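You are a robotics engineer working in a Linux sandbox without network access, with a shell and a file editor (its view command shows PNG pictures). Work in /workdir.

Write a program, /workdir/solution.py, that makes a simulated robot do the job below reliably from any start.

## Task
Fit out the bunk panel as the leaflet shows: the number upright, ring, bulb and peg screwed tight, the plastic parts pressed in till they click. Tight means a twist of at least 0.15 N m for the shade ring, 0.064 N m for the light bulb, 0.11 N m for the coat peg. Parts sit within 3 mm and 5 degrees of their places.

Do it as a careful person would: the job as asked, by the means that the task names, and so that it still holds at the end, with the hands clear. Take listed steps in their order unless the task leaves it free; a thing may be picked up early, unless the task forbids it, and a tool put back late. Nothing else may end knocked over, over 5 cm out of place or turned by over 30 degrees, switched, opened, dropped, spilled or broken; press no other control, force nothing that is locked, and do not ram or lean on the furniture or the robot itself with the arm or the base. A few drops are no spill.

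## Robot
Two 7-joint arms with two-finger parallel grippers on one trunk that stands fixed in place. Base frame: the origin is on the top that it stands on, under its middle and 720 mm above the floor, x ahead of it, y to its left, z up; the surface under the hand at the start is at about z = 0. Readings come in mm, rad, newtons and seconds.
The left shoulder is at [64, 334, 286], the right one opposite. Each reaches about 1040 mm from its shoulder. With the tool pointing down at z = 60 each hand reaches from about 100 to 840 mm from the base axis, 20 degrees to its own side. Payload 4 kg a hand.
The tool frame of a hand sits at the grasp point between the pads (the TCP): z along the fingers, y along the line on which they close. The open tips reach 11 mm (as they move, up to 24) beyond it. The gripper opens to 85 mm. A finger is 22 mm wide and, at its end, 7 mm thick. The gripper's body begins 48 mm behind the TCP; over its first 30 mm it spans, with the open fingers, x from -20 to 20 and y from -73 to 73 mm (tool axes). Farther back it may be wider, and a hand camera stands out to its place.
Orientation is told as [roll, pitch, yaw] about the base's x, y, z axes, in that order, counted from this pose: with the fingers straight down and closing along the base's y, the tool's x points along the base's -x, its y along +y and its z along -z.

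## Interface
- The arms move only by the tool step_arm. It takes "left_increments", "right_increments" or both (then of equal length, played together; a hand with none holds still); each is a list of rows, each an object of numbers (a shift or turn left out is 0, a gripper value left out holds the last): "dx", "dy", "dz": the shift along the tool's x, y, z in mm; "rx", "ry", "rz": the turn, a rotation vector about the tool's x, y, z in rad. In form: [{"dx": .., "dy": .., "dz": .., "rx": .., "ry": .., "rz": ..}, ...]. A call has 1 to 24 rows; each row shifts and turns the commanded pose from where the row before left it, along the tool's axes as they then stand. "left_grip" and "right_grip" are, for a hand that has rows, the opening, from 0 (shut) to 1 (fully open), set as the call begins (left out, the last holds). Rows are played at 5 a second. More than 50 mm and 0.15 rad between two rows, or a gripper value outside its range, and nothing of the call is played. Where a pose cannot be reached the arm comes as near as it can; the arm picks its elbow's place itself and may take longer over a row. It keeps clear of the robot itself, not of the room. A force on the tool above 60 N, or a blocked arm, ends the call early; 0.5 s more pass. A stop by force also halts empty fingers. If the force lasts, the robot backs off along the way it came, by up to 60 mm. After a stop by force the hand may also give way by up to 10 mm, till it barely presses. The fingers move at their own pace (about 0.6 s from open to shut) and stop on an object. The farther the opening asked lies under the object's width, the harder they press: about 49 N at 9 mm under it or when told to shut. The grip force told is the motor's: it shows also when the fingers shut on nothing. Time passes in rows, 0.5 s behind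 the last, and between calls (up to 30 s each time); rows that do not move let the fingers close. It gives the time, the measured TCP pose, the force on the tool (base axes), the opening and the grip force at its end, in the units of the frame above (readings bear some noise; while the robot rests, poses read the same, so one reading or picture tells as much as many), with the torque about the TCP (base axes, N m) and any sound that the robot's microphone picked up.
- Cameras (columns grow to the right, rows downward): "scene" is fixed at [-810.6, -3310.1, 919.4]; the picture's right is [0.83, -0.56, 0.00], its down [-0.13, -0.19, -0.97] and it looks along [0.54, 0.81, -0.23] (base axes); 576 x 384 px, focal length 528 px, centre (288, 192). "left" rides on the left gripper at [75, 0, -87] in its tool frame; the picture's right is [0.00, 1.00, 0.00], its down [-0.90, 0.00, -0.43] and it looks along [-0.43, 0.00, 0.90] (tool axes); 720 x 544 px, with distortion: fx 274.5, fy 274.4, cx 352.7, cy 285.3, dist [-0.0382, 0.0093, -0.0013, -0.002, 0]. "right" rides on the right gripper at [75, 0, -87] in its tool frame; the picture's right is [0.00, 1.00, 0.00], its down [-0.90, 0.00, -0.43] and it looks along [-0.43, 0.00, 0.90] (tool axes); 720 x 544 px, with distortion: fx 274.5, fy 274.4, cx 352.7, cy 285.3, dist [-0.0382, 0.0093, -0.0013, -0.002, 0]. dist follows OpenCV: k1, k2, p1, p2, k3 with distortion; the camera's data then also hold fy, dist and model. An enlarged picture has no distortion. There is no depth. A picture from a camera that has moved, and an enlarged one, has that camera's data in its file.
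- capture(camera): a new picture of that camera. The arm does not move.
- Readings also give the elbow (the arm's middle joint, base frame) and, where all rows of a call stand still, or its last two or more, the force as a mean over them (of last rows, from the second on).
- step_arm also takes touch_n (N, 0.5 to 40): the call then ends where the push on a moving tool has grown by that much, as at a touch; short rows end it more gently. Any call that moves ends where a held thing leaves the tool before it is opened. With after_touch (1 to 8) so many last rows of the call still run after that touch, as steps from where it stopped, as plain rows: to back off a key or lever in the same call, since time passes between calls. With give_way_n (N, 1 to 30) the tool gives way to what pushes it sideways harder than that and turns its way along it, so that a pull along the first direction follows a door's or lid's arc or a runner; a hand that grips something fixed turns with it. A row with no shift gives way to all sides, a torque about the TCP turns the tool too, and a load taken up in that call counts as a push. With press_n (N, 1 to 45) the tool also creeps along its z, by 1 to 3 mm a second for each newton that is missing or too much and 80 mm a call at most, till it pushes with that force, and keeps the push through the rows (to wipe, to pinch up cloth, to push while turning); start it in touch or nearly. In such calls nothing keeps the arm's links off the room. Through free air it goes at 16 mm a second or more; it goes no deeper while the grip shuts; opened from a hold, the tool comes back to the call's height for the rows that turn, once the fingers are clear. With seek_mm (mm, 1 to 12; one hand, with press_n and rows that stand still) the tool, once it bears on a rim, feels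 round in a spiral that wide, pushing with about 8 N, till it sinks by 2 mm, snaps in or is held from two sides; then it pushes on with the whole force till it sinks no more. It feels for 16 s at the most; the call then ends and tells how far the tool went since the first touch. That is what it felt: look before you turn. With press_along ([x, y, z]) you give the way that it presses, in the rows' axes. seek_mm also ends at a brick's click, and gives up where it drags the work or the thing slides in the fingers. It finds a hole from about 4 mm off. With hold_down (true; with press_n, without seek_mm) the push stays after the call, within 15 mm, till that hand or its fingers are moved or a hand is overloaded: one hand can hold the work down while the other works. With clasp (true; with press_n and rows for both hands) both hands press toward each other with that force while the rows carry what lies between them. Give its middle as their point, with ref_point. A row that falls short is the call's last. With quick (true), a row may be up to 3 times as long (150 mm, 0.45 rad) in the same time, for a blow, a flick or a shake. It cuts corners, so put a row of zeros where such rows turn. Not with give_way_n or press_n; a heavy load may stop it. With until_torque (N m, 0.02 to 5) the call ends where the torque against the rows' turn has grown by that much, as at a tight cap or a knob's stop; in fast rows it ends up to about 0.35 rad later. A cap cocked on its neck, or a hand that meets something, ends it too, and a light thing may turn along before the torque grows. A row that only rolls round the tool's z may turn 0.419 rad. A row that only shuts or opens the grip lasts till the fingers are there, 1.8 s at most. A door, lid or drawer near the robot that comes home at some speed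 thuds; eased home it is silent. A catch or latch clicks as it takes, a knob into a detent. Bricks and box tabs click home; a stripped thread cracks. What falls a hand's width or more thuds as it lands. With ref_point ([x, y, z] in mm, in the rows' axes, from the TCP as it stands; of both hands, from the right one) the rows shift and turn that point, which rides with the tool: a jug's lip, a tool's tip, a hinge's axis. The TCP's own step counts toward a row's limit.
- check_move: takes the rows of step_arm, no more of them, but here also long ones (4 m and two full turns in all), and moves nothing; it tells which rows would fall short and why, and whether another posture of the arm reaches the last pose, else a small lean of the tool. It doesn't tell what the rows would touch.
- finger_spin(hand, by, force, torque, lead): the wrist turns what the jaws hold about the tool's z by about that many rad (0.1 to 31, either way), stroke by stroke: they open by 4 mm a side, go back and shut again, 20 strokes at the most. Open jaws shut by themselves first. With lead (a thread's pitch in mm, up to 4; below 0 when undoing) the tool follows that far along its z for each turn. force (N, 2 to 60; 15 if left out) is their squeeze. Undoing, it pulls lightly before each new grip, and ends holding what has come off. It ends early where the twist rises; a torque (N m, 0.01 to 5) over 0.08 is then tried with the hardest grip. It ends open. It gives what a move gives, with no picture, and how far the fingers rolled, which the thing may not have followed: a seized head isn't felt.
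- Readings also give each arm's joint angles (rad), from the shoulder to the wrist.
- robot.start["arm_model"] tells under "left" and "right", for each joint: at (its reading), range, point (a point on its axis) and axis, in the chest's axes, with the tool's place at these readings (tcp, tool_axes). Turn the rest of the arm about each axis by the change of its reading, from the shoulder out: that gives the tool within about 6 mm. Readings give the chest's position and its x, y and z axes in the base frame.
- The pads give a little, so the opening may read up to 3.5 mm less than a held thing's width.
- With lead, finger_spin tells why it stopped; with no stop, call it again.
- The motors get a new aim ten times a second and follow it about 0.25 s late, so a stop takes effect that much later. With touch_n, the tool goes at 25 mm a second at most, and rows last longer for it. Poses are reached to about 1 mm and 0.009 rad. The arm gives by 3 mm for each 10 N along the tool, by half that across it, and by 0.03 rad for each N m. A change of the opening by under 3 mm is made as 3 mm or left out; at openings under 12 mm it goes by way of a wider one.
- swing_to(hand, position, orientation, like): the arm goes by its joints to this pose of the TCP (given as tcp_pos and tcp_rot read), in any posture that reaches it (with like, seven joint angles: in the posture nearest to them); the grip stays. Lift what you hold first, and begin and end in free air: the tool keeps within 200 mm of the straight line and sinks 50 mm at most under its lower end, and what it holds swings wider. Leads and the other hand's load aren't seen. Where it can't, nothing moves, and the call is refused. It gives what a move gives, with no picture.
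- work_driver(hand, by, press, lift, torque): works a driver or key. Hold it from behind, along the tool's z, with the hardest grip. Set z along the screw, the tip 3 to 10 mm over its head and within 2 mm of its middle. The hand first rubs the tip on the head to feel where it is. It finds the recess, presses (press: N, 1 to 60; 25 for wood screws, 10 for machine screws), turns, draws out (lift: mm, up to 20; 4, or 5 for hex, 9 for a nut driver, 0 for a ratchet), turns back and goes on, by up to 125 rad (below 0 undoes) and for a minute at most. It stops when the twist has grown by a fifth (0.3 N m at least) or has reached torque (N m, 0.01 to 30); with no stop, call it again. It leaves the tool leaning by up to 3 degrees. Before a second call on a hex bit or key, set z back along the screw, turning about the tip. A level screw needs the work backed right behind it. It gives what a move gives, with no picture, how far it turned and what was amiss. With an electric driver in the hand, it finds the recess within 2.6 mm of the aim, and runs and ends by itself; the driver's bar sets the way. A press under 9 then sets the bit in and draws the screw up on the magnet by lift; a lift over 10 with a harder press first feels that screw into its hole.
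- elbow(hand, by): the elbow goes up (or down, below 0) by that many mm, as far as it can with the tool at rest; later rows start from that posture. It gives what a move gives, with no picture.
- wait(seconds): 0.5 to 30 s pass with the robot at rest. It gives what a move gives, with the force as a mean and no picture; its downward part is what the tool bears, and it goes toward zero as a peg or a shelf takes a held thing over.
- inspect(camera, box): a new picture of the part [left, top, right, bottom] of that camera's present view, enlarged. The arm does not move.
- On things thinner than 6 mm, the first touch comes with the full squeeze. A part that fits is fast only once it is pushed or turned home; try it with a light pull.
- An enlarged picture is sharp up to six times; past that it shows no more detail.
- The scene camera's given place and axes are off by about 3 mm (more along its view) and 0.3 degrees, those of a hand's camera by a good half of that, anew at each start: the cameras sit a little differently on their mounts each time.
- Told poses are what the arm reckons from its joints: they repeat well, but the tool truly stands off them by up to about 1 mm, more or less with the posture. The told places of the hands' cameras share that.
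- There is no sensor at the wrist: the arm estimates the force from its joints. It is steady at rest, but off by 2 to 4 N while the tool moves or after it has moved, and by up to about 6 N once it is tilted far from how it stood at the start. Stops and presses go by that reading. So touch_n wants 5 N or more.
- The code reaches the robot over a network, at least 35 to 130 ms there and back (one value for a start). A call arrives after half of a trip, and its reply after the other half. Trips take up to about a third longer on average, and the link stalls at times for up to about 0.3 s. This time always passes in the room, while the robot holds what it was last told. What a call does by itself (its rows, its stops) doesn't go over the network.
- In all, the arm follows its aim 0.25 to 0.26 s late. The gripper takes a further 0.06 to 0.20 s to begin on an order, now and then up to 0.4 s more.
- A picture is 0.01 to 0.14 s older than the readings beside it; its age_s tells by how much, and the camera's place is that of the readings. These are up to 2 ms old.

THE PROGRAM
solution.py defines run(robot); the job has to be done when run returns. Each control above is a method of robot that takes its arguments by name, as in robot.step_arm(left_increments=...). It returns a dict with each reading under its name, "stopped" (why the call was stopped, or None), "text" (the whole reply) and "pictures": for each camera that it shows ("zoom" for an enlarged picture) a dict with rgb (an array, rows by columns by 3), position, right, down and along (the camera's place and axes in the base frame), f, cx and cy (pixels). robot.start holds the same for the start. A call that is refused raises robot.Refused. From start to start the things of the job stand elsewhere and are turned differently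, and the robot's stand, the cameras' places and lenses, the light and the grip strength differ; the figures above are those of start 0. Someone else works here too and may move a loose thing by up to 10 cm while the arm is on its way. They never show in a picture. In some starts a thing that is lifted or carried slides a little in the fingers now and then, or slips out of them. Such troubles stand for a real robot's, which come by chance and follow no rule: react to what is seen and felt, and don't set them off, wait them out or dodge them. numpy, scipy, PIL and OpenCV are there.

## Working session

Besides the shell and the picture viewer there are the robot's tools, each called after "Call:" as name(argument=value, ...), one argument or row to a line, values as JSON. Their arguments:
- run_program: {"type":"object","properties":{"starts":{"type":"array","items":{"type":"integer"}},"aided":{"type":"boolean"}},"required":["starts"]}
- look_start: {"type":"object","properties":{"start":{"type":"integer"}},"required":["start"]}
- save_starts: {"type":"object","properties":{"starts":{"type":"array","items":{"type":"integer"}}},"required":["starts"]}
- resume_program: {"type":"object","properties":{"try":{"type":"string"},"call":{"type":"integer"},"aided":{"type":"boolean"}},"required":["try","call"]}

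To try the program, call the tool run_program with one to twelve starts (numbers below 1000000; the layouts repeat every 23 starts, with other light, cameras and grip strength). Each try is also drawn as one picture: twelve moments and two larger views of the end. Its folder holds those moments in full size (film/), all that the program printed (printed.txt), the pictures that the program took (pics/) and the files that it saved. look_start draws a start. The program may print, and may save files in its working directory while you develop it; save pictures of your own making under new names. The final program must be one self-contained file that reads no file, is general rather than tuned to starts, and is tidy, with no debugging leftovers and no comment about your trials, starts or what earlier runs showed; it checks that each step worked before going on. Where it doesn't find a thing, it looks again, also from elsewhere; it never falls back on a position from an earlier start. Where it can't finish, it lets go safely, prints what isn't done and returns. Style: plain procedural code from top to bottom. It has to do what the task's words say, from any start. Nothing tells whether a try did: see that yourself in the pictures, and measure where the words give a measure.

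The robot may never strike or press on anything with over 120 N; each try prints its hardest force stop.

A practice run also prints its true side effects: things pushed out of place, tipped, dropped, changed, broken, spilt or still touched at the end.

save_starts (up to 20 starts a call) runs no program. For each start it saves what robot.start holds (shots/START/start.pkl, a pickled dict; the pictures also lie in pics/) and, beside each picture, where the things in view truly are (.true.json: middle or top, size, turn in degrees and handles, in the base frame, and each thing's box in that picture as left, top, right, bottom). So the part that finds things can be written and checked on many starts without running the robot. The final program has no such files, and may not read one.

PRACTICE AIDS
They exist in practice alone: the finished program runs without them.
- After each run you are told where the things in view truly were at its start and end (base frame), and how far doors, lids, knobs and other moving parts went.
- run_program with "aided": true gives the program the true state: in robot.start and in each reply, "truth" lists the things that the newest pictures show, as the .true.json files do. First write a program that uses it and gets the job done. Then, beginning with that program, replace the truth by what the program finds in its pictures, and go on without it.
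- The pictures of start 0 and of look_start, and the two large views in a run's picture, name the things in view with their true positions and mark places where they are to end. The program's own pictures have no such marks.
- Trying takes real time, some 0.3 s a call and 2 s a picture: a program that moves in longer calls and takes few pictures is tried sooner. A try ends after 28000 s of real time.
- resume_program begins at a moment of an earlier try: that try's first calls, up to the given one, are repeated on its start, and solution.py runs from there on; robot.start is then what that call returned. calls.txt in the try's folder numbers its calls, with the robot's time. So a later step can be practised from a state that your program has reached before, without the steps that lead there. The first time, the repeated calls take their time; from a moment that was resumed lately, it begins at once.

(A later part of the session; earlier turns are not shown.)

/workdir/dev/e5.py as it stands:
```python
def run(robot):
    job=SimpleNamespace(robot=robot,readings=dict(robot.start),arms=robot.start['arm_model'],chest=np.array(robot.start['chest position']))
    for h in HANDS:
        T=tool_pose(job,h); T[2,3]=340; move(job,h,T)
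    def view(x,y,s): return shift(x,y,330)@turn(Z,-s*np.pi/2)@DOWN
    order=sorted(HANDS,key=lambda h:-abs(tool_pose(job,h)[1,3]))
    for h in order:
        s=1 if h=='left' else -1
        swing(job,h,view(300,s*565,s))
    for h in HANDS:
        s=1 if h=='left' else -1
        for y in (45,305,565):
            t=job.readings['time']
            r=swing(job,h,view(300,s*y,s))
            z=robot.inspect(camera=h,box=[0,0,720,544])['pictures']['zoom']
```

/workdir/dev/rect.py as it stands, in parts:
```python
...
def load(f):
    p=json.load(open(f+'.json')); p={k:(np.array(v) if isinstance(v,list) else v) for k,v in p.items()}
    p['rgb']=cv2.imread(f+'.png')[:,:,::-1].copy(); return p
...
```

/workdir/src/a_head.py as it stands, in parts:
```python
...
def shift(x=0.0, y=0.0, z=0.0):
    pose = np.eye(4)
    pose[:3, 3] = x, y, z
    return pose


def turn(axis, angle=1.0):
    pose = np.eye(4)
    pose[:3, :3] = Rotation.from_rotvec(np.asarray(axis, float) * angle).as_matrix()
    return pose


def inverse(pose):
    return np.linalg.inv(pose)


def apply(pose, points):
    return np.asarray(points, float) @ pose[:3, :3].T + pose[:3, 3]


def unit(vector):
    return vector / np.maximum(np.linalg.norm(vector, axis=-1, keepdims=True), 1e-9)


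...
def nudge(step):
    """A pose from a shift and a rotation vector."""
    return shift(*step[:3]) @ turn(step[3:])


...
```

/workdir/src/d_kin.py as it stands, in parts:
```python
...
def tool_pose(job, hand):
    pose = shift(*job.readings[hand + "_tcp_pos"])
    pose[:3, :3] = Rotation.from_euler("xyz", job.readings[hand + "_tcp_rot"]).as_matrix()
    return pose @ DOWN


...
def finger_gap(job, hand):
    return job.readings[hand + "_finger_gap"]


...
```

View /workdir/v/a.png

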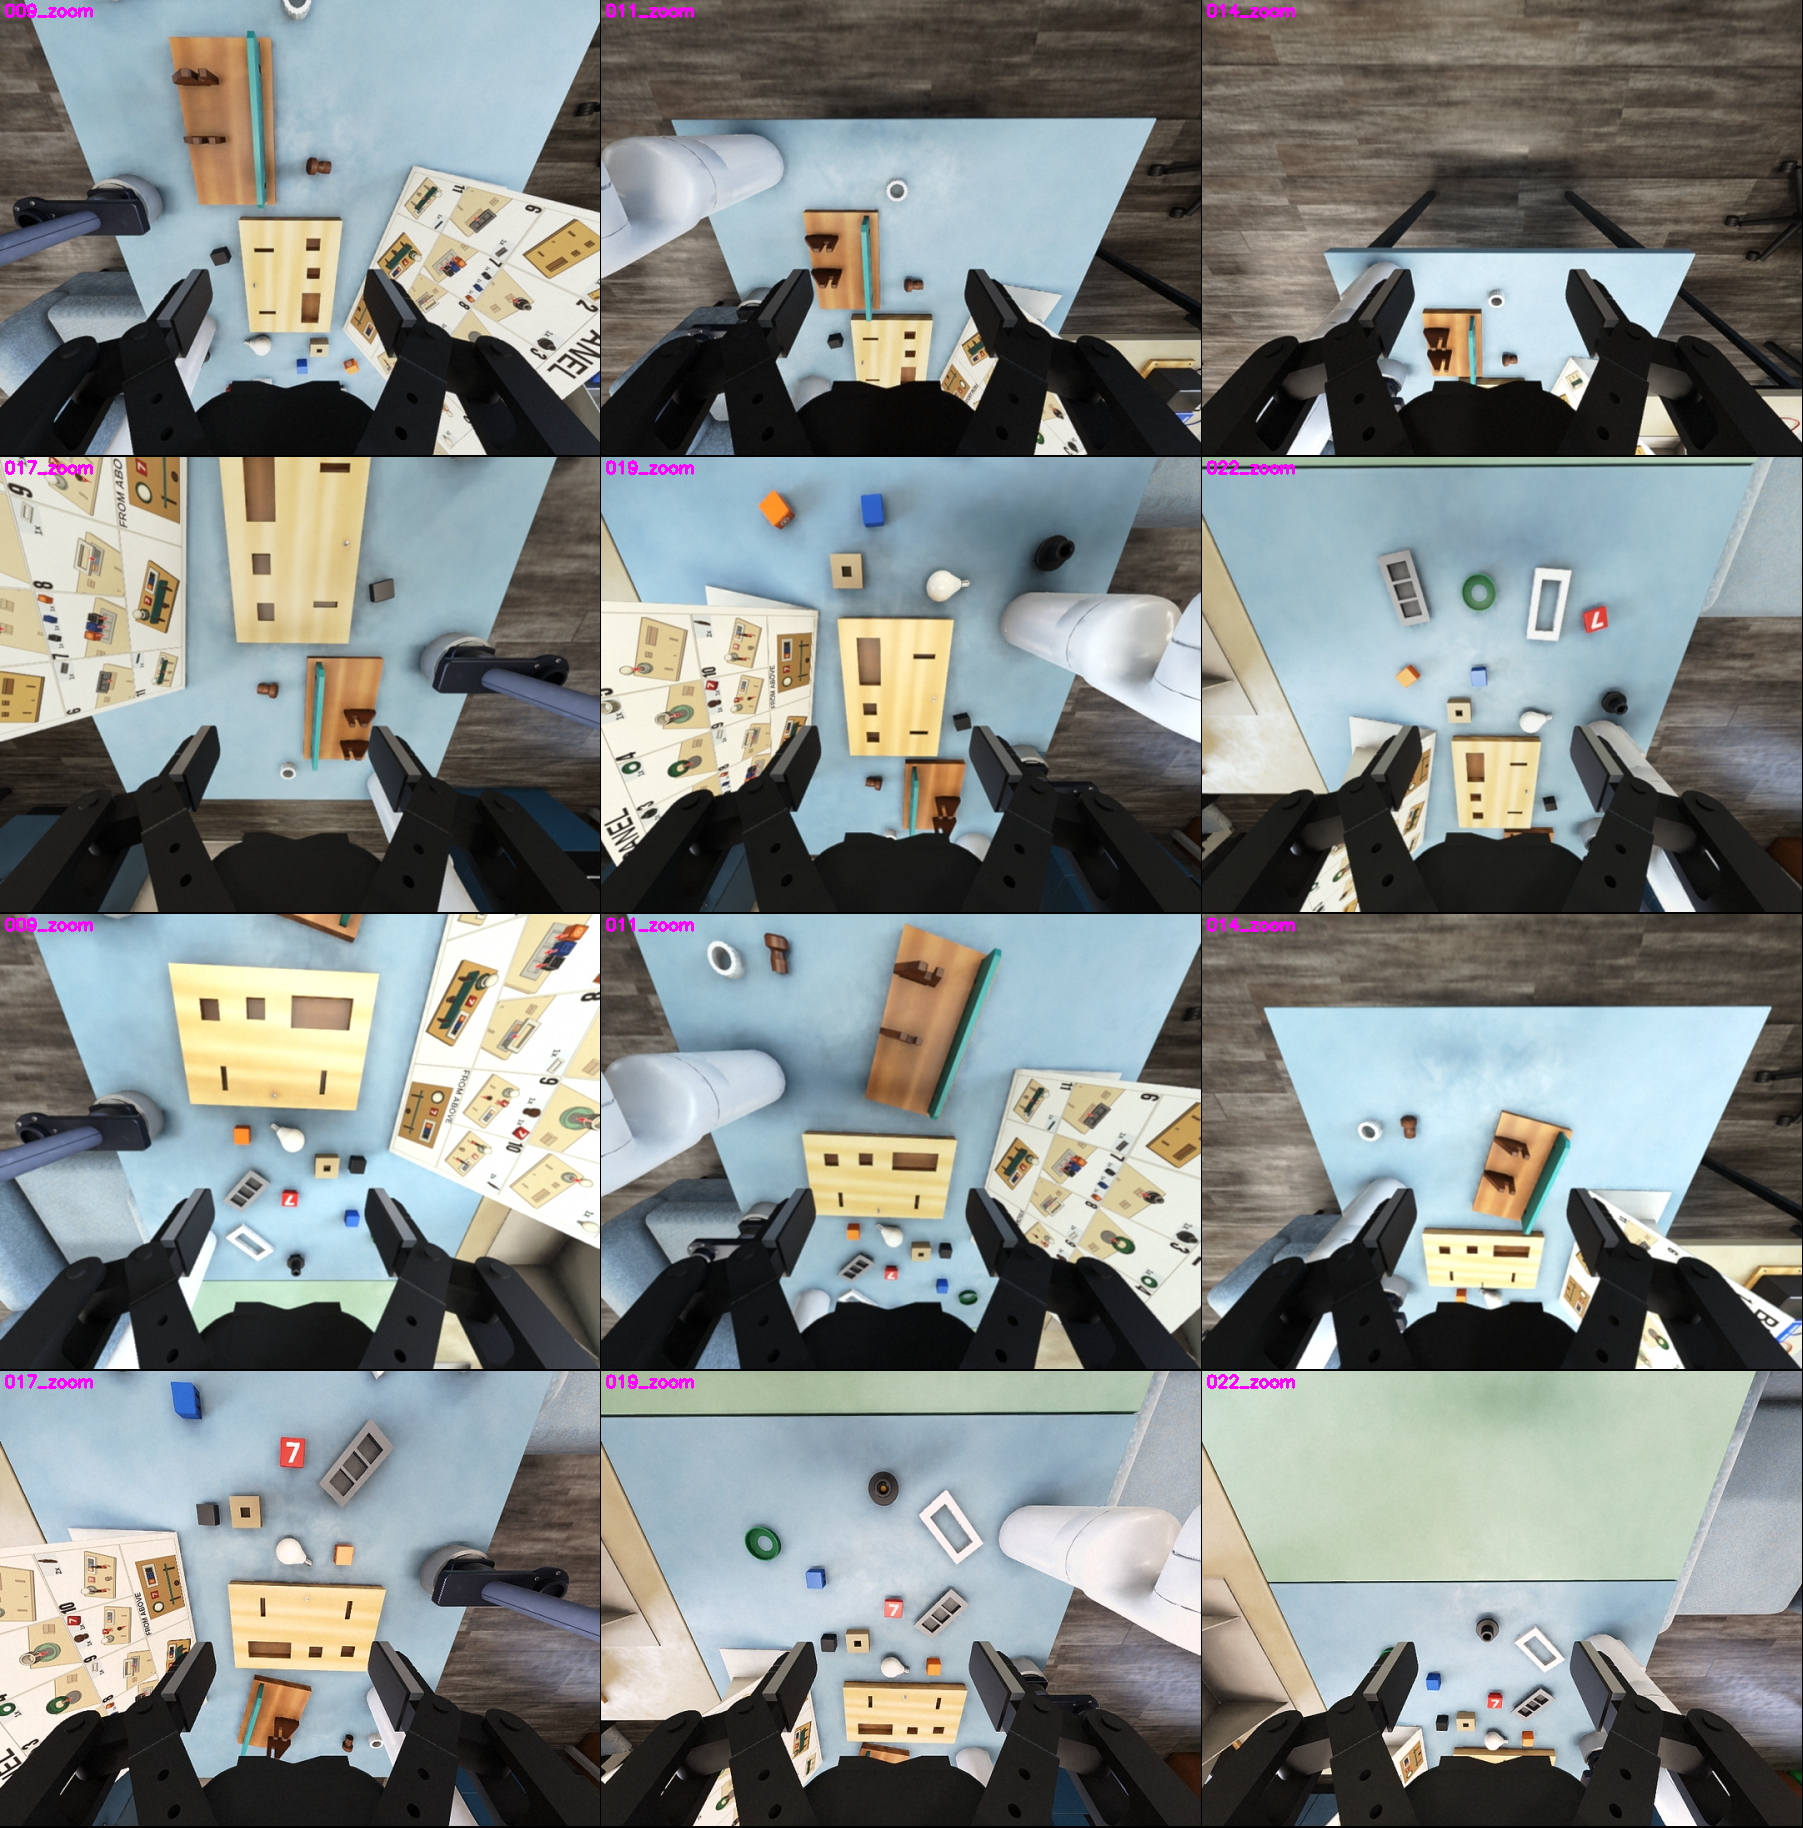

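```bash
cd /workdir
cat > src/b_shapes.py <<'E'

# ---------------------------------------------------------------- shapes

def box(length, width, low, high, x=0.0, y=0.0):
    return np.array([[x + i * length / 2, y + j * width / 2, z]
                     for i in (-1, 1) for j in (-1, 1) for z in (low, high)])


def plug(length, width, high):
    """A box with a lead-in chamfer at its foot."""
    return np.vstack([box(length, width, 1.5, high), box(length - 3, width - 3, 0, 1.5)])


def circle(radius, z, x=0.0, y=0.0, corners=32):
    angles = np.arange(corners) * 2 * np.pi / corners
    return np.column_stack([x + radius * np.cos(angles), y + radius * np.sin(angles), np.full(corners, z)])


def lathe(*profile):
    return np.vstack([circle(radius, z) for radius, z in profile])


def rectangle(length, width, z, x=0.0, y=0.0):
    return box(length, width, z, z, x, y)[[0, 4, 6, 2]]


def plate(outline, thickness, across):
    """An upright plate from its outline; it is thin along the axis numbered `across`."""
    return np.vstack([np.insert(np.array(outline, float), across, side * thickness / 2, axis=1) for side in (-1, 1)])


def solid(points):
    hull = ConvexHull(points)
    return SimpleNamespace(points=hull.points[hull.vertices], planes=np.unique(hull.equations.round(5), axis=0))


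def creases(points):
    """The edges of a convex solid: both ends and the normals of both faces."""
    hull = ConvexHull(points)
    normals = hull.equations[:, :3]
    for i, neighbours in enumerate(hull.neighbors):
        for corner, j in enumerate(neighbours):
            if i < j and normals[i] @ normals[j] < 0.9999:
                yield *hull.points[np.delete(hull.simplices[i], corner)], normals[i], normals[j]


def shape(colour, solids, marks=(), holes=(), spacing=1.5):
    """A model from convex solids, with outlines of marks and holes on its upper faces."""
    edges = [edge for points in solids for edge in creases(points)]
    for line in (*marks, *holes):
        edges += [(a, b, Z, Z) for a, b in zip(line, np.roll(line, 1, axis=0))]
    samples = []
    for a, b, first, second in edges:
        count = max(1, int(np.linalg.norm(b - a) / spacing) - 1)
        samples += [(a + (b - a) * t, unit(b - a), first, second) for t in np.arange(1, count + 1) / (count + 1)]
    corners = np.vstack(solids)
    middle = (corners.min(axis=0) + corners.max(axis=0)) / 2
    return SimpleNamespace(colour=colour, solids=[solid(points) for points in solids], holes=list(holes),
                           edges=np.array(samples), corners=corners, middle=middle,
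                           radius=np.linalg.norm(corners - middle, axis=1).max())


PANEL_TOP = 26.0
LAMP_AT, TILE_AT, FRAME_AT, STUD_AT = (-98.0, 46.0), (-28.0, 50.0), (72.0, 48.0), (0.0, -78.0)
SLOT_X, SLOT_Y, BAY_PITCH = 85.0, -54.0, 29.0
MODULES = ("orange module", "blue module", "black module")
BRACKETS = ("left bracket", "right bracket")

MODULE_BODY = np.vstack([box(24, 29, 0, 30), box(21, 32, 0, 30)])
GLOBE = [(22.5 * np.cos(a), 53.5 + 22.5 * np.sin(a)) for a in np.radians(np.arange(-30, 89, 13))]
SEVEN = np.array([[-9.4, 12.4, 23], [9.5, 12.4, 23], [9.5, 8.1, 23], [0.5, -12.6, 23], [-5.6, -12.6, 23],
                  [3.2, 7.4, 23], [-9.4, 7.4, 23]])
BRACKET = shape("brown", [
    plug(9, 40, 15),
    plate([(-30, 15), (13, 15), (13, 71), (3, 71), (-30, 27)], 9, 0),
    plate([(13, 15), (23, 15), (23, 43), (13, 43)], 9, 0),
    plate([(23, 15), (34, 15), (34, 71), (23, 71)], 9, 0)])

SHAPES = {
    "panel": shape("pine", [box(300, 200, 0, PANEL_TOP)], spacing=3.0, holes=[
        rectangle(29.7, 29.7, PANEL_TOP, *LAMP_AT), rectangle(29.7, 29.7, PANEL_TOP, *TILE_AT),
        rectangle(93.4, 43.7, PANEL_TOP, *FRAME_AT), rectangle(10.5, 41.2, PANEL_TOP, -SLOT_X, SLOT_Y),
        rectangle(10.5, 41.2, PANEL_TOP, SLOT_X, SLOT_Y)]),
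    "leaflet": shape("paper", [plate([(-96, 0), (96, 0), (0, 265)], 420, 0)], spacing=8.0),
    "block": shape("tan", [box(244, 144, 0, 18)], spacing=4.0),
    "stand": shape("pine", [box(48, 48, 0, 22)], holes=[rectangle(15.4, 15.4, 22)]),
    "holder": shape("black", [plug(29, 29, 14), lathe((24, 14), (24, 21), (23, 22)),
                              lathe((13, 22), (13, 46.8), (11.8, 48))], marks=[circle(9, 48)]),
    "shade": shape("green", [lathe((27.3, 0), (28.8, 13))]),
    "ring": shape("white", [lathe((18.2, 0), (18.2, 22))], holes=[circle(13.3, 22)]),
    "bulb": shape("white", [lathe((4, 0), (6.5, 2), (6.5, 17)), lathe((8.2, 17), *GLOBE)], spacing=3.0),
    "frame": shape("grey", [plug(93, 43, 14), box(108, 54, 14, 17)], spacing=2.0,
                   holes=[rectangle(24.7, 32.7, 17, i * BAY_PITCH) for i in (-1, 0, 1)]),
    **{name: shape(name.split()[0], [MODULE_BODY]) for name in MODULES},
    "cover": shape("white", [box(114, 58, 0, 12)], holes=[rectangle(83.5, 33.5, 12)], spacing=2.0),
    "peg": shape("brown", [lathe((11, 0), (11, 14), (9, 22)), lathe((9, 22), (15, 26), (15, 37), (12, 40))]),
    "tile": shape("red", [plug(29, 29, 12), box(36, 36, 12, 23)], marks=[SEVEN]),
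    **{name: BRACKET for name in BRACKETS},
    "ledge": shape("teal", [
        plate([(-115, 28), (115, 28), (115, 58), (105, 68), (-105, 68), (-115, 58)], 9, 1),
        box(160, 9, 0, 28), box(25, 9, 0, 28, -102.5), box(25, 9, 0, 28, 102.5)], spacing=3.0),
}

FIXTURES = shape(None, [lathe((52, 0), (52, 50)), box(170, 70, 50, 110, -50), box(60, 60, 110, 850, -100),
                        *[lathe((48, 0), (48, 350)) + [60, side * 330, 0] for side in (-1, 1)]], spacing=100.0)


def tip_reach(gap):
    """How far the finger tips stand out beyond the TCP at this opening."""
    return 11 + 57.15 * (np.sqrt(1 - ((gap / 2 - 5.3) / 57.15) ** 2) - 0.759)


def gripper_solids(gap):
    """The pads, fingers, links and palm in the tool's frame."""
    tip, half = tip_reach(gap), gap / 2
    right = [box(22, 7.5, tip - 38, tip, 0, half + 3.5), box(15, 8, tip - 45, tip - 6, 0, half + 11),
             np.vstack([box(40, 38, tip - 48, tip - 40, 0, half + 15), box(40, 66, -76, -75, 0, 38)])]
    return [solid(points * [1, side, 1]) for points in right for side in (-1, 1)] + [solid(box(44, 64, -76, -47))]

E
cat > src/c_vision.py <<'E'

# ---------------------------------------------------------------- pictures

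def project(picture, points):
    local = (points - picture.pose[:3, 3]) @ picture.pose[:3, :3]
    return picture.f * local[..., :2] / np.maximum(local[..., 2:], 5.0) + picture.centre


def on_level(picture, pixel, height):
    """Where the ray through a pixel meets the level at this height."""
    ray = picture.pose[:3, :3] @ np.r_[(np.asarray(pixel) - picture.centre) / picture.f, 1.0]
    return picture.pose[:3, 3] + ray * (height - picture.pose[2, 3]) / min(ray[2], -0.05)


def camera_pose(data):
    pose = np.eye(4)
    pose[:3] = np.column_stack([data["right"], data["down"], data["along"], data["position"]])
    return pose


def take_picture(job, hand, points=None, margin=0.0):
    """An undistorted picture from a hand: its whole view, or enlarged round these points."""
    lens = job.robot.start["pictures"][hand]
    size = np.array(lens["rgb"].shape[1::-1], float)
    low, high = np.zeros(2), size
    if points is not None:
        view = SimpleNamespace(pose=tool_pose(job, hand) @ job.mount[hand], f=lens["f"],
                               centre=np.array([lens["cx"], lens["cy"]]))
        pixels = np.clip(project(view, np.vstack([points + s * margin * a for a in (X, Y) for s in (-1, 1)])), 0, size)
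        half = size / 2 * np.clip(np.max(np.ptp(pixels, axis=0) / size) * 1.1, 0.18, 1)
        middle = np.clip((pixels.min(axis=0) + pixels.max(axis=0)) / 2, half, size - half)
        low, high = middle - half, middle + half
    data = job.robot.inspect(camera=hand, box=[int(v) for v in (*low, *high)])["pictures"]["zoom"]
    told = camera_pose(data)
    return SimpleNamespace(rgb=np.asarray(data["rgb"], np.float32), f=data["f"], told=told,
                           centre=np.array([data["cx"], data["cy"]]) - 0.5, pose=told @ job.camera_error[hand],
                           tool=told @ inverse(job.mount[hand]), gripper=gripper_solids(finger_gap(job, hand)))


def paint(mask, pixels, value):
    corners = cv2.convexHull(np.clip(pixels * 8, -1e6, 1e6).round().astype(np.int32))
    cv2.fillConvexPoly(mask, corners, value, shift=3)


def paint_solids(mask, picture, solids, pose, value):
    for body in solids:
        points = apply(pose, body.points)
        ahead = (points - picture.pose[:3, 3]) @ picture.pose[:3, 2] > 5
        if ahead.sum() > 2:
            paint(mask, project(picture, points[ahead]), value)


# ---------------------------------------------------------------- measuring by edges

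def hidden(eye, points, solids, pose, swell):
    """Which points these solids, grown by `swell` mm, hide from the eye."""
    eye, points = apply(inverse(pose), eye), apply(inverse(pose), points)
    result = np.zeros(len(points), bool)
    for body in solids:
        height = body.planes[:, :3] @ eye + body.planes[:, 3] - swell
        rate = (points - eye) @ body.planes[:, :3].T
        crossing = -height / np.where(np.abs(rate) < 1e-9, 1e-9, rate)
        enters = np.where(rate < 0, crossing, 0).max(axis=1)
        leaves = np.where(rate >= 0, crossing, 1).min(axis=1)
        result |= enters < np.minimum(leaves, 1)
    return result


def visible_edges(model, pose, picture, others):
    """Points on the model's edges that the picture shows, the edges' normals there, and weights."""
    points, along, first, second = model.edges.transpose(1, 0, 2)
    eye = picture.pose[:3, 3]
    sight = unit(apply(inverse(pose), eye) - points)
    facing_first, facing_second = np.sum(sight * first, axis=1), np.sum(sight * second, axis=1)
    bend = np.sum(first * second, axis=1)
    outline, drawn = facing_first * facing_second < 0, bend > 0.99995
    inner = ((bend < 0.85) | drawn) & (facing_first > 0.1) & (facing_second > 0.1)
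    chosen = np.flatnonzero(outline | inner)
    places = apply(pose, points[chosen])
    pixels = project(picture, places)
    keep = np.all((pixels > 6) & (pixels < np.array(picture.rgb.shape[1::-1]) - 6), axis=1)
    chosen, places = chosen[keep], places[keep]
    beside = apply(pose, points[chosen] + 0.3 * unit(first[chosen] + second[chosen]))
    keep = ~hidden(eye, beside, model.solids, pose, 0.0) & ~hidden(eye, places, picture.gripper, picture.tool, 0.8)
    for other, other_pose in others:
        keep &= ~hidden(eye, beside, other.solids, other_pose, 0.1)
    chosen, places = chosen[keep], places[keep]
    tangent = unit(project(picture, apply(pose, points[chosen] + along[chosen])) - project(picture, places))
    return points[chosen], tangent[:, ::-1] * [1, -1], np.where(outline | drawn, 1.0, 0.5)[chosen]


def edge_strength(picture, pixels, normals, offsets):
    """The change of colour across each edge point, at these offsets along its normal."""
    def colours(across):
        total = 0
        for along in (-3, -1.5, 0, 1.5, 3):
            at = (pixels + along * normals[:, ::-1] * [1, -1])[:, None] + across[:, None] * normals[:, None]
            total += cv2.remap(picture.rgb, at.astype(np.float32), None, cv2.INTER_LINEAR,
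                               borderMode=cv2.BORDER_REPLICATE)
        return total / 5
    return np.linalg.norm(colours(offsets + 1.0) - colours(offsets - 1.0), axis=2)


def match_edges(model, pose, picture, others, reach):
    """Pair the model's visible edge points with the picture's edges within `reach` mm."""
    points, normals, weights = visible_edges(model, pose, picture, others)
    if len(points) < 5:
        return None
    places = apply(pose, points)
    pixels = project(picture, places)
    scale = picture.f / np.median((places - picture.pose[:3, 3]) @ picture.pose[:3, 2])
    span = max(reach * scale, 2.0)
    offsets = np.linspace(-span, span, 41)
    strength = edge_strength(picture, pixels, normals, offsets)
    before, here, after = strength[:, :-2], strength[:, 1:-1], strength[:, 2:]
    worth = ((here >= before) & (here > after)) * here / (here + 25) * np.exp(-2 * (offsets[1:-1] / span) ** 2)
    best = np.arange(len(points)), worth.argmax(axis=1)
    fine = (after[best] - before[best]) / np.maximum(4 * here[best] - 2 * before[best] - 2 * after[best], 1e-6)
    found = offsets[1:-1][best[1]] + np.clip(fine, -0.5, 0.5) * (offsets[1] - offsets[0])
    clear = (worth[best] > 0) * here[best] ** 2 / (here[best] ** 2 + 10 ** 2)
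    return SimpleNamespace(picture=picture, points=points, normals=normals, weights=weights, clear=clear, scale=scale,
                           span=span, strength=strength, level=np.sum(pixels * normals, axis=1), found=found)


def edge_shift(match, pose):
    """How many pixels each matched point moves along its normal when the model takes this pose."""
    return np.sum(project(match.picture, apply(pose, match.points)) * match.normals, axis=1) - match.level


def measure(model, pose, pictures, spread, others=(), axes=np.eye(4), reach=4.0):
    """Fit a model's edges to pictures.

    `spread` tells how far the given pose may be off, in shift and turn about these axes.
    Gives the pose and the share of the model's edges that the pictures bear out.
    """
    frame = axes.copy()
    frame[:3, 3] = apply(pose, model.middle)

    def posed(step):
        return frame @ nudge(step * spread) @ inverse(frame) @ pose

    def linearised(step, within):
        matches = [m for m in (match_edges(model, posed(step), p, others, within) for p in pictures) if m]
        probes = [posed(step + 0.01 * e) for e in np.eye(6)]
        return matches, [np.column_stack([edge_shift(m, probe) for probe in probes]) / 0.01 for m in matches]

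    step = np.zeros(6)
    matches, slopes = linearised(step, reach)
    random = np.random.default_rng(0)
    for width in (0.8, 0.4, 0.2, 0.1):
        trials = step + width * random.normal(size=(500, 6)) * np.linspace(0, 1, 500)[:, None] ** 0.3
        score = -0.003 * np.sum(trials ** 2, axis=1)
        for m, slope in zip(matches, slopes):
            soft = cv2.GaussianBlur(m.strength / (m.strength + 25), (0, 1), 0.3 + 2.5 * width)
            index = np.clip(np.rint(20 + 20 * trials @ slope.T / m.span), 0, 40).astype(int)
            score += soft[np.arange(len(soft)), index] @ m.weights / sum(k.weights.sum() for k in matches)
        step = trials[score.argmax()]
    agreement = 0.0
    for within in (reach / 2.5, 1.0, 0.8):
        matches, slopes = linearised(step, within)
        if not matches:
            return pose, 0.0
        slope = np.vstack([s / m.scale for m, s in zip(matches, slopes)])
        wanted = np.concatenate([m.found / m.scale for m in matches])
        trust = np.concatenate([m.weights * m.clear for m in matches])
        noise = np.concatenate([np.full(len(m.found), max(0.3, 0.8 / m.scale, within / 3)) for m in matches])
        change = np.zeros(6)
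        for _ in range(6):
            closeness = 1 / (1 + ((wanted - slope @ change) / noise) ** 2)
            weight = trust * closeness ** 2 / noise ** 2
            change = np.linalg.solve(slope.T * weight @ slope + np.eye(6), slope.T @ (weight * wanted) - step)
        step = step + change
        agreement = float(trust @ closeness / sum(m.weights.sum() for m in matches))
    return posed(step), agreement

E
cat > dev/tv.py <<'E'
"""offline helpers"""
import sys,json,glob,pickle,os,time
src=''.join(open(f).read() for f in sorted(glob.glob('/workdir/src/*.py')))
exec(src)
MOUNT=np.eye(4); MOUNT[:3]=np.column_stack([[0,1,0],[-0.9026,0,-0.4305],[-0.4305,0,0.9026],[74.8,0,-87.6]])
def loadpic(f,gap=85.2,err=np.eye(4)):
    f=f[:-4] if f.endswith('.png') else f
    d=json.load(open(f+'.json')); rgb=cv2.imread(f+'.png')[:,:,::-1].astype(np.float32)
    if 'dist' in d:
        K=np.array([[d['f'],0,d['cx']-.5],[0,d['fy'],d['cy']-.5],[0,0,1]]); rgb=cv2.undistort(rgb,K,np.array(d['dist']))
    told=camera_pose(d)
    return SimpleNamespace(rgb=rgb,f=d['f'],told=told,centre=np.array([d['cx'],d['cy']])-.5,pose=told@err,tool=told@inverse(MOUNT),gripper=gripper_solids(gap))
def overlay(pic,items,s=1,grip=False,others=()):
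    im=cv2.resize(pic.rgb[:,:,::-1].astype(np.uint8),None,fx=s,fy=s,interpolation=cv2.INTER_CUBIC)
    for m,T in items:
        P,n,w=visible_edges(m,T,pic,others)
        for p,ww in zip(project(pic,apply(T,P)),w):
            cv2.circle(im,tuple((((p+.5)*s-.5)*8).round().astype(int).tolist()),6,(255,0,255) if ww==1 else (0,255,255),-1,cv2.LINE_AA,3)
    if grip:
        for b in pic.gripper:
            cv2.polylines(im,[cv2.convexHull((project(pic,apply(pic.tool,b.points))*s).astype(np.int32))],True,(0,255,0),1)
    return im
def grid(ims,cols,out='/workdir/v/a.png',w=None):
    if w: ims=[cv2.resize(i,(w,int(w*i.shape[0]/i.shape[1])),interpolation=cv2.INTER_AREA) for i in ims]
    H=max(i.shape[0] for i in ims);W=max(i.shape[1] for i in ims)
    ims=[np.pad(i,((0,H-i.shape[0]),(0,W-i.shape[1]),(0,0))) for i in ims]
    while len(ims)%cols: ims.append(ims[0]*0)
    cv2.imwrite(out,np.vstack([np.hstack(ims[i:i+cols]) for i in range(0,len(ims),cols)]))
def P(x,y,yaw,z=0): return shift(x,y,z)@turn(Z,np.radians(yaw))
def fmt(T):
    e=Rotation.from_matrix(T[:3,:3]).as_euler('xyz',degrees=True); return '(%.1f %.1f %.1f | %.1f %.1f %.1f)'%(*T[:3,3],*e)
TRUE={}
for s in range(23):
    TRUE[s]={}
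    for c in ['scene','left','right']:
        for t in json.load(open(f'/workdir/shots/{s}/pics/000_{c}.true.json'))['things']: TRUE[s][t['name']]=t
NAMES={'panel':'bunk panel','leaflet':'leaflet','block':'slotted block','stand':'bulb stand','holder':'lamp holder','shade':'lamp shade','ring':'shade ring','bulb':'light bulb','frame':'module frame','orange module':'touch switch module','blue module':'wide port module','black module':'slim port module','cover':'cover plate','peg':'coat peg','tile':'bed number tile','ledge':'phone ledge'}
E
cat > /tmp/a.py <<'E'
exec(open('/workdir/dev/tv.py').read())
d='/workdir/runs/004_start0/'
ims=[]
sp=np.array([3,3,2,.003,.003,.1])
def lying(name,x,y,az,tilt):
    m=SHAPES[name];T=turn(Z,np.radians(az))@turn(Y,np.radians(tilt));c=apply(T,m.middle);return shift(x-c[0],y-c[1],-apply(T,m.corners)[:,2].min())@T
for n,fs,T in [('frame',['frame_t','frame_s'],P(295,-553,-3)),('tile',['tile_t','tile_s'],P(301,-415,-104)),('holder',['holder_t'],P(499,-502,9)),('shade',['shade_t'],P(547,-604,0)),('ring',['ring_s'],P(298,297,0)),('peg',['peg_t','peg_s2'],lying('peg',447,141,6,80)),('bulb',['bulb_t'],lying('bulb',55,-154,105,71)),('orange module',['orange_t'],lying('orange module',329,-698,62,90)),('cover',['cover_s'],P(130,-550,103))]:
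    for f in fs:
        p=loadpic(d+f);t=time.time();T2,q=measure(SHAPES[n],T,[p],sp,reach=5);print(f,fmt(T2),round(q,2),round(time.time()-t,2));ims.append(overlay(p,[(SHAPES[n],T2)]))
grid(ims,3,w=600)
E
python3 /tmp/a.py
```

```text
frame_t (297.4 -551.7 0.7 | -0.0 -0.1 -2.9) 0.9 0.03
frame_s (293.5 -551.0 3.1 | -0.1 0.4 -2.5) 0.79 0.04
tile_t (302.8 -414.5 -0.5 | 0.0 0.0 -103.9) 0.83 0.02
tile_s (298.1 -408.4 0.3 | 0.0 -0.1 -103.9) 0.77 0.02
holder_t (500.3 -500.7 1.7 | 0.1 0.0 8.4) 0.93 0.02
shade_t (549.5 -603.9 -1.5 | -0.0 0.0 -2.0) 0.54 0.01
ring_s (303.3 296.5 0.7 | -0.0 0.0 -3.4) 0.81 0.01
peg_t (426.0 139.2 12.2 | 0.0 80.0 5.8) 0.71 0.01
peg_s2 (427.9 142.1 9.2 | 0.0 80.0 5.6) 0.71 0.02
bulb_t (59.6 -188.9 6.3 | 0.0 71.0 99.1) 0.57 0.01
orange_t (322.9 -710.5 10.1 | 93.1 90.0 154.8) 0.59 0.01
cover_s (128.4 -551.9 2.4 | 0.1 0.0 103.4) 0.81 0.03
```

View /workdir/v/a.png

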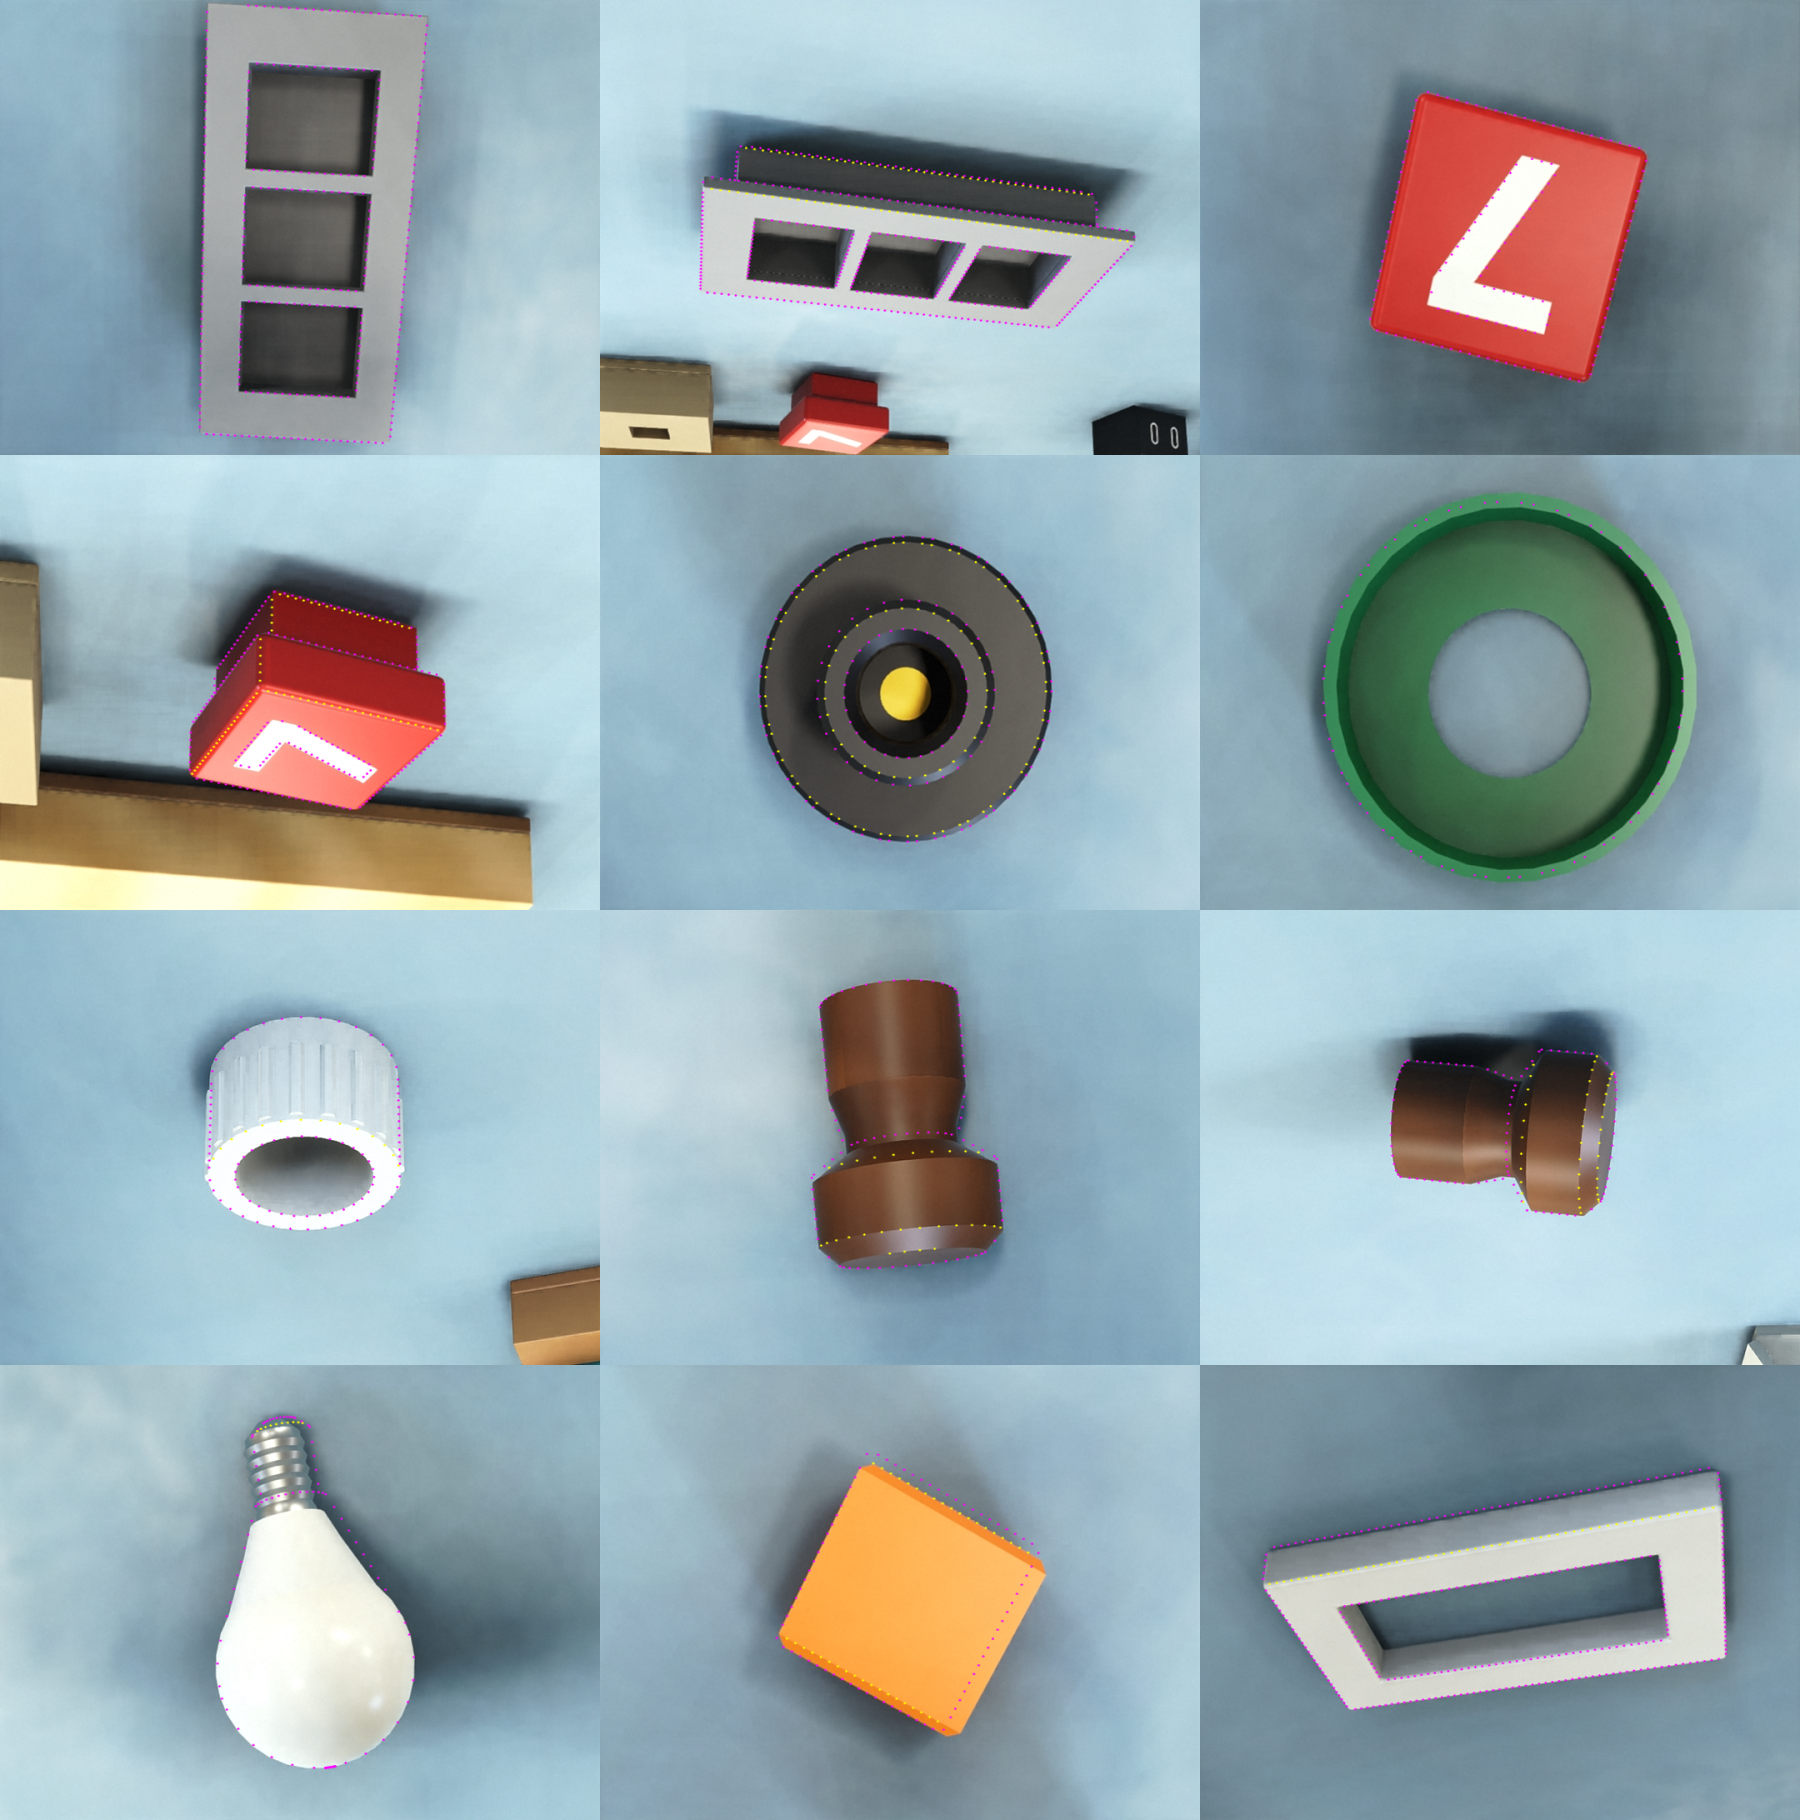

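```bash
cd /workdir; ls src dev runs; wc -l src/*.py dev/*.py
```

```text
dev:
base.py
e1.py
e2.py
e3.py
e4.py
e5.py
mont.py
rect.py
tv.py

runs:
003_start0
004_start0
005_start0
006_start7
007_start23
007_start24
008_start25
008_start27
008_start29
008_start30
008_start33
008_start35
008_start36
008_start38
008_start41
008_start42
008_start44
008_start45

src:
a_head.py
b_shapes.py
c_vision.py
d_kin.py
   65 src/a_head.py
  119 src/b_shapes.py
  175 src/c_vision.py
  100 src/d_kin.py
   62 dev/base.py
   14 dev/e1.py
   28 dev/e2.py
   41 dev/e3.py
   37 dev/e4.py
   15 dev/e5.py
   16 dev/mont.py
   27 dev/rect.py
   37 dev/tv.py
  736 total
```

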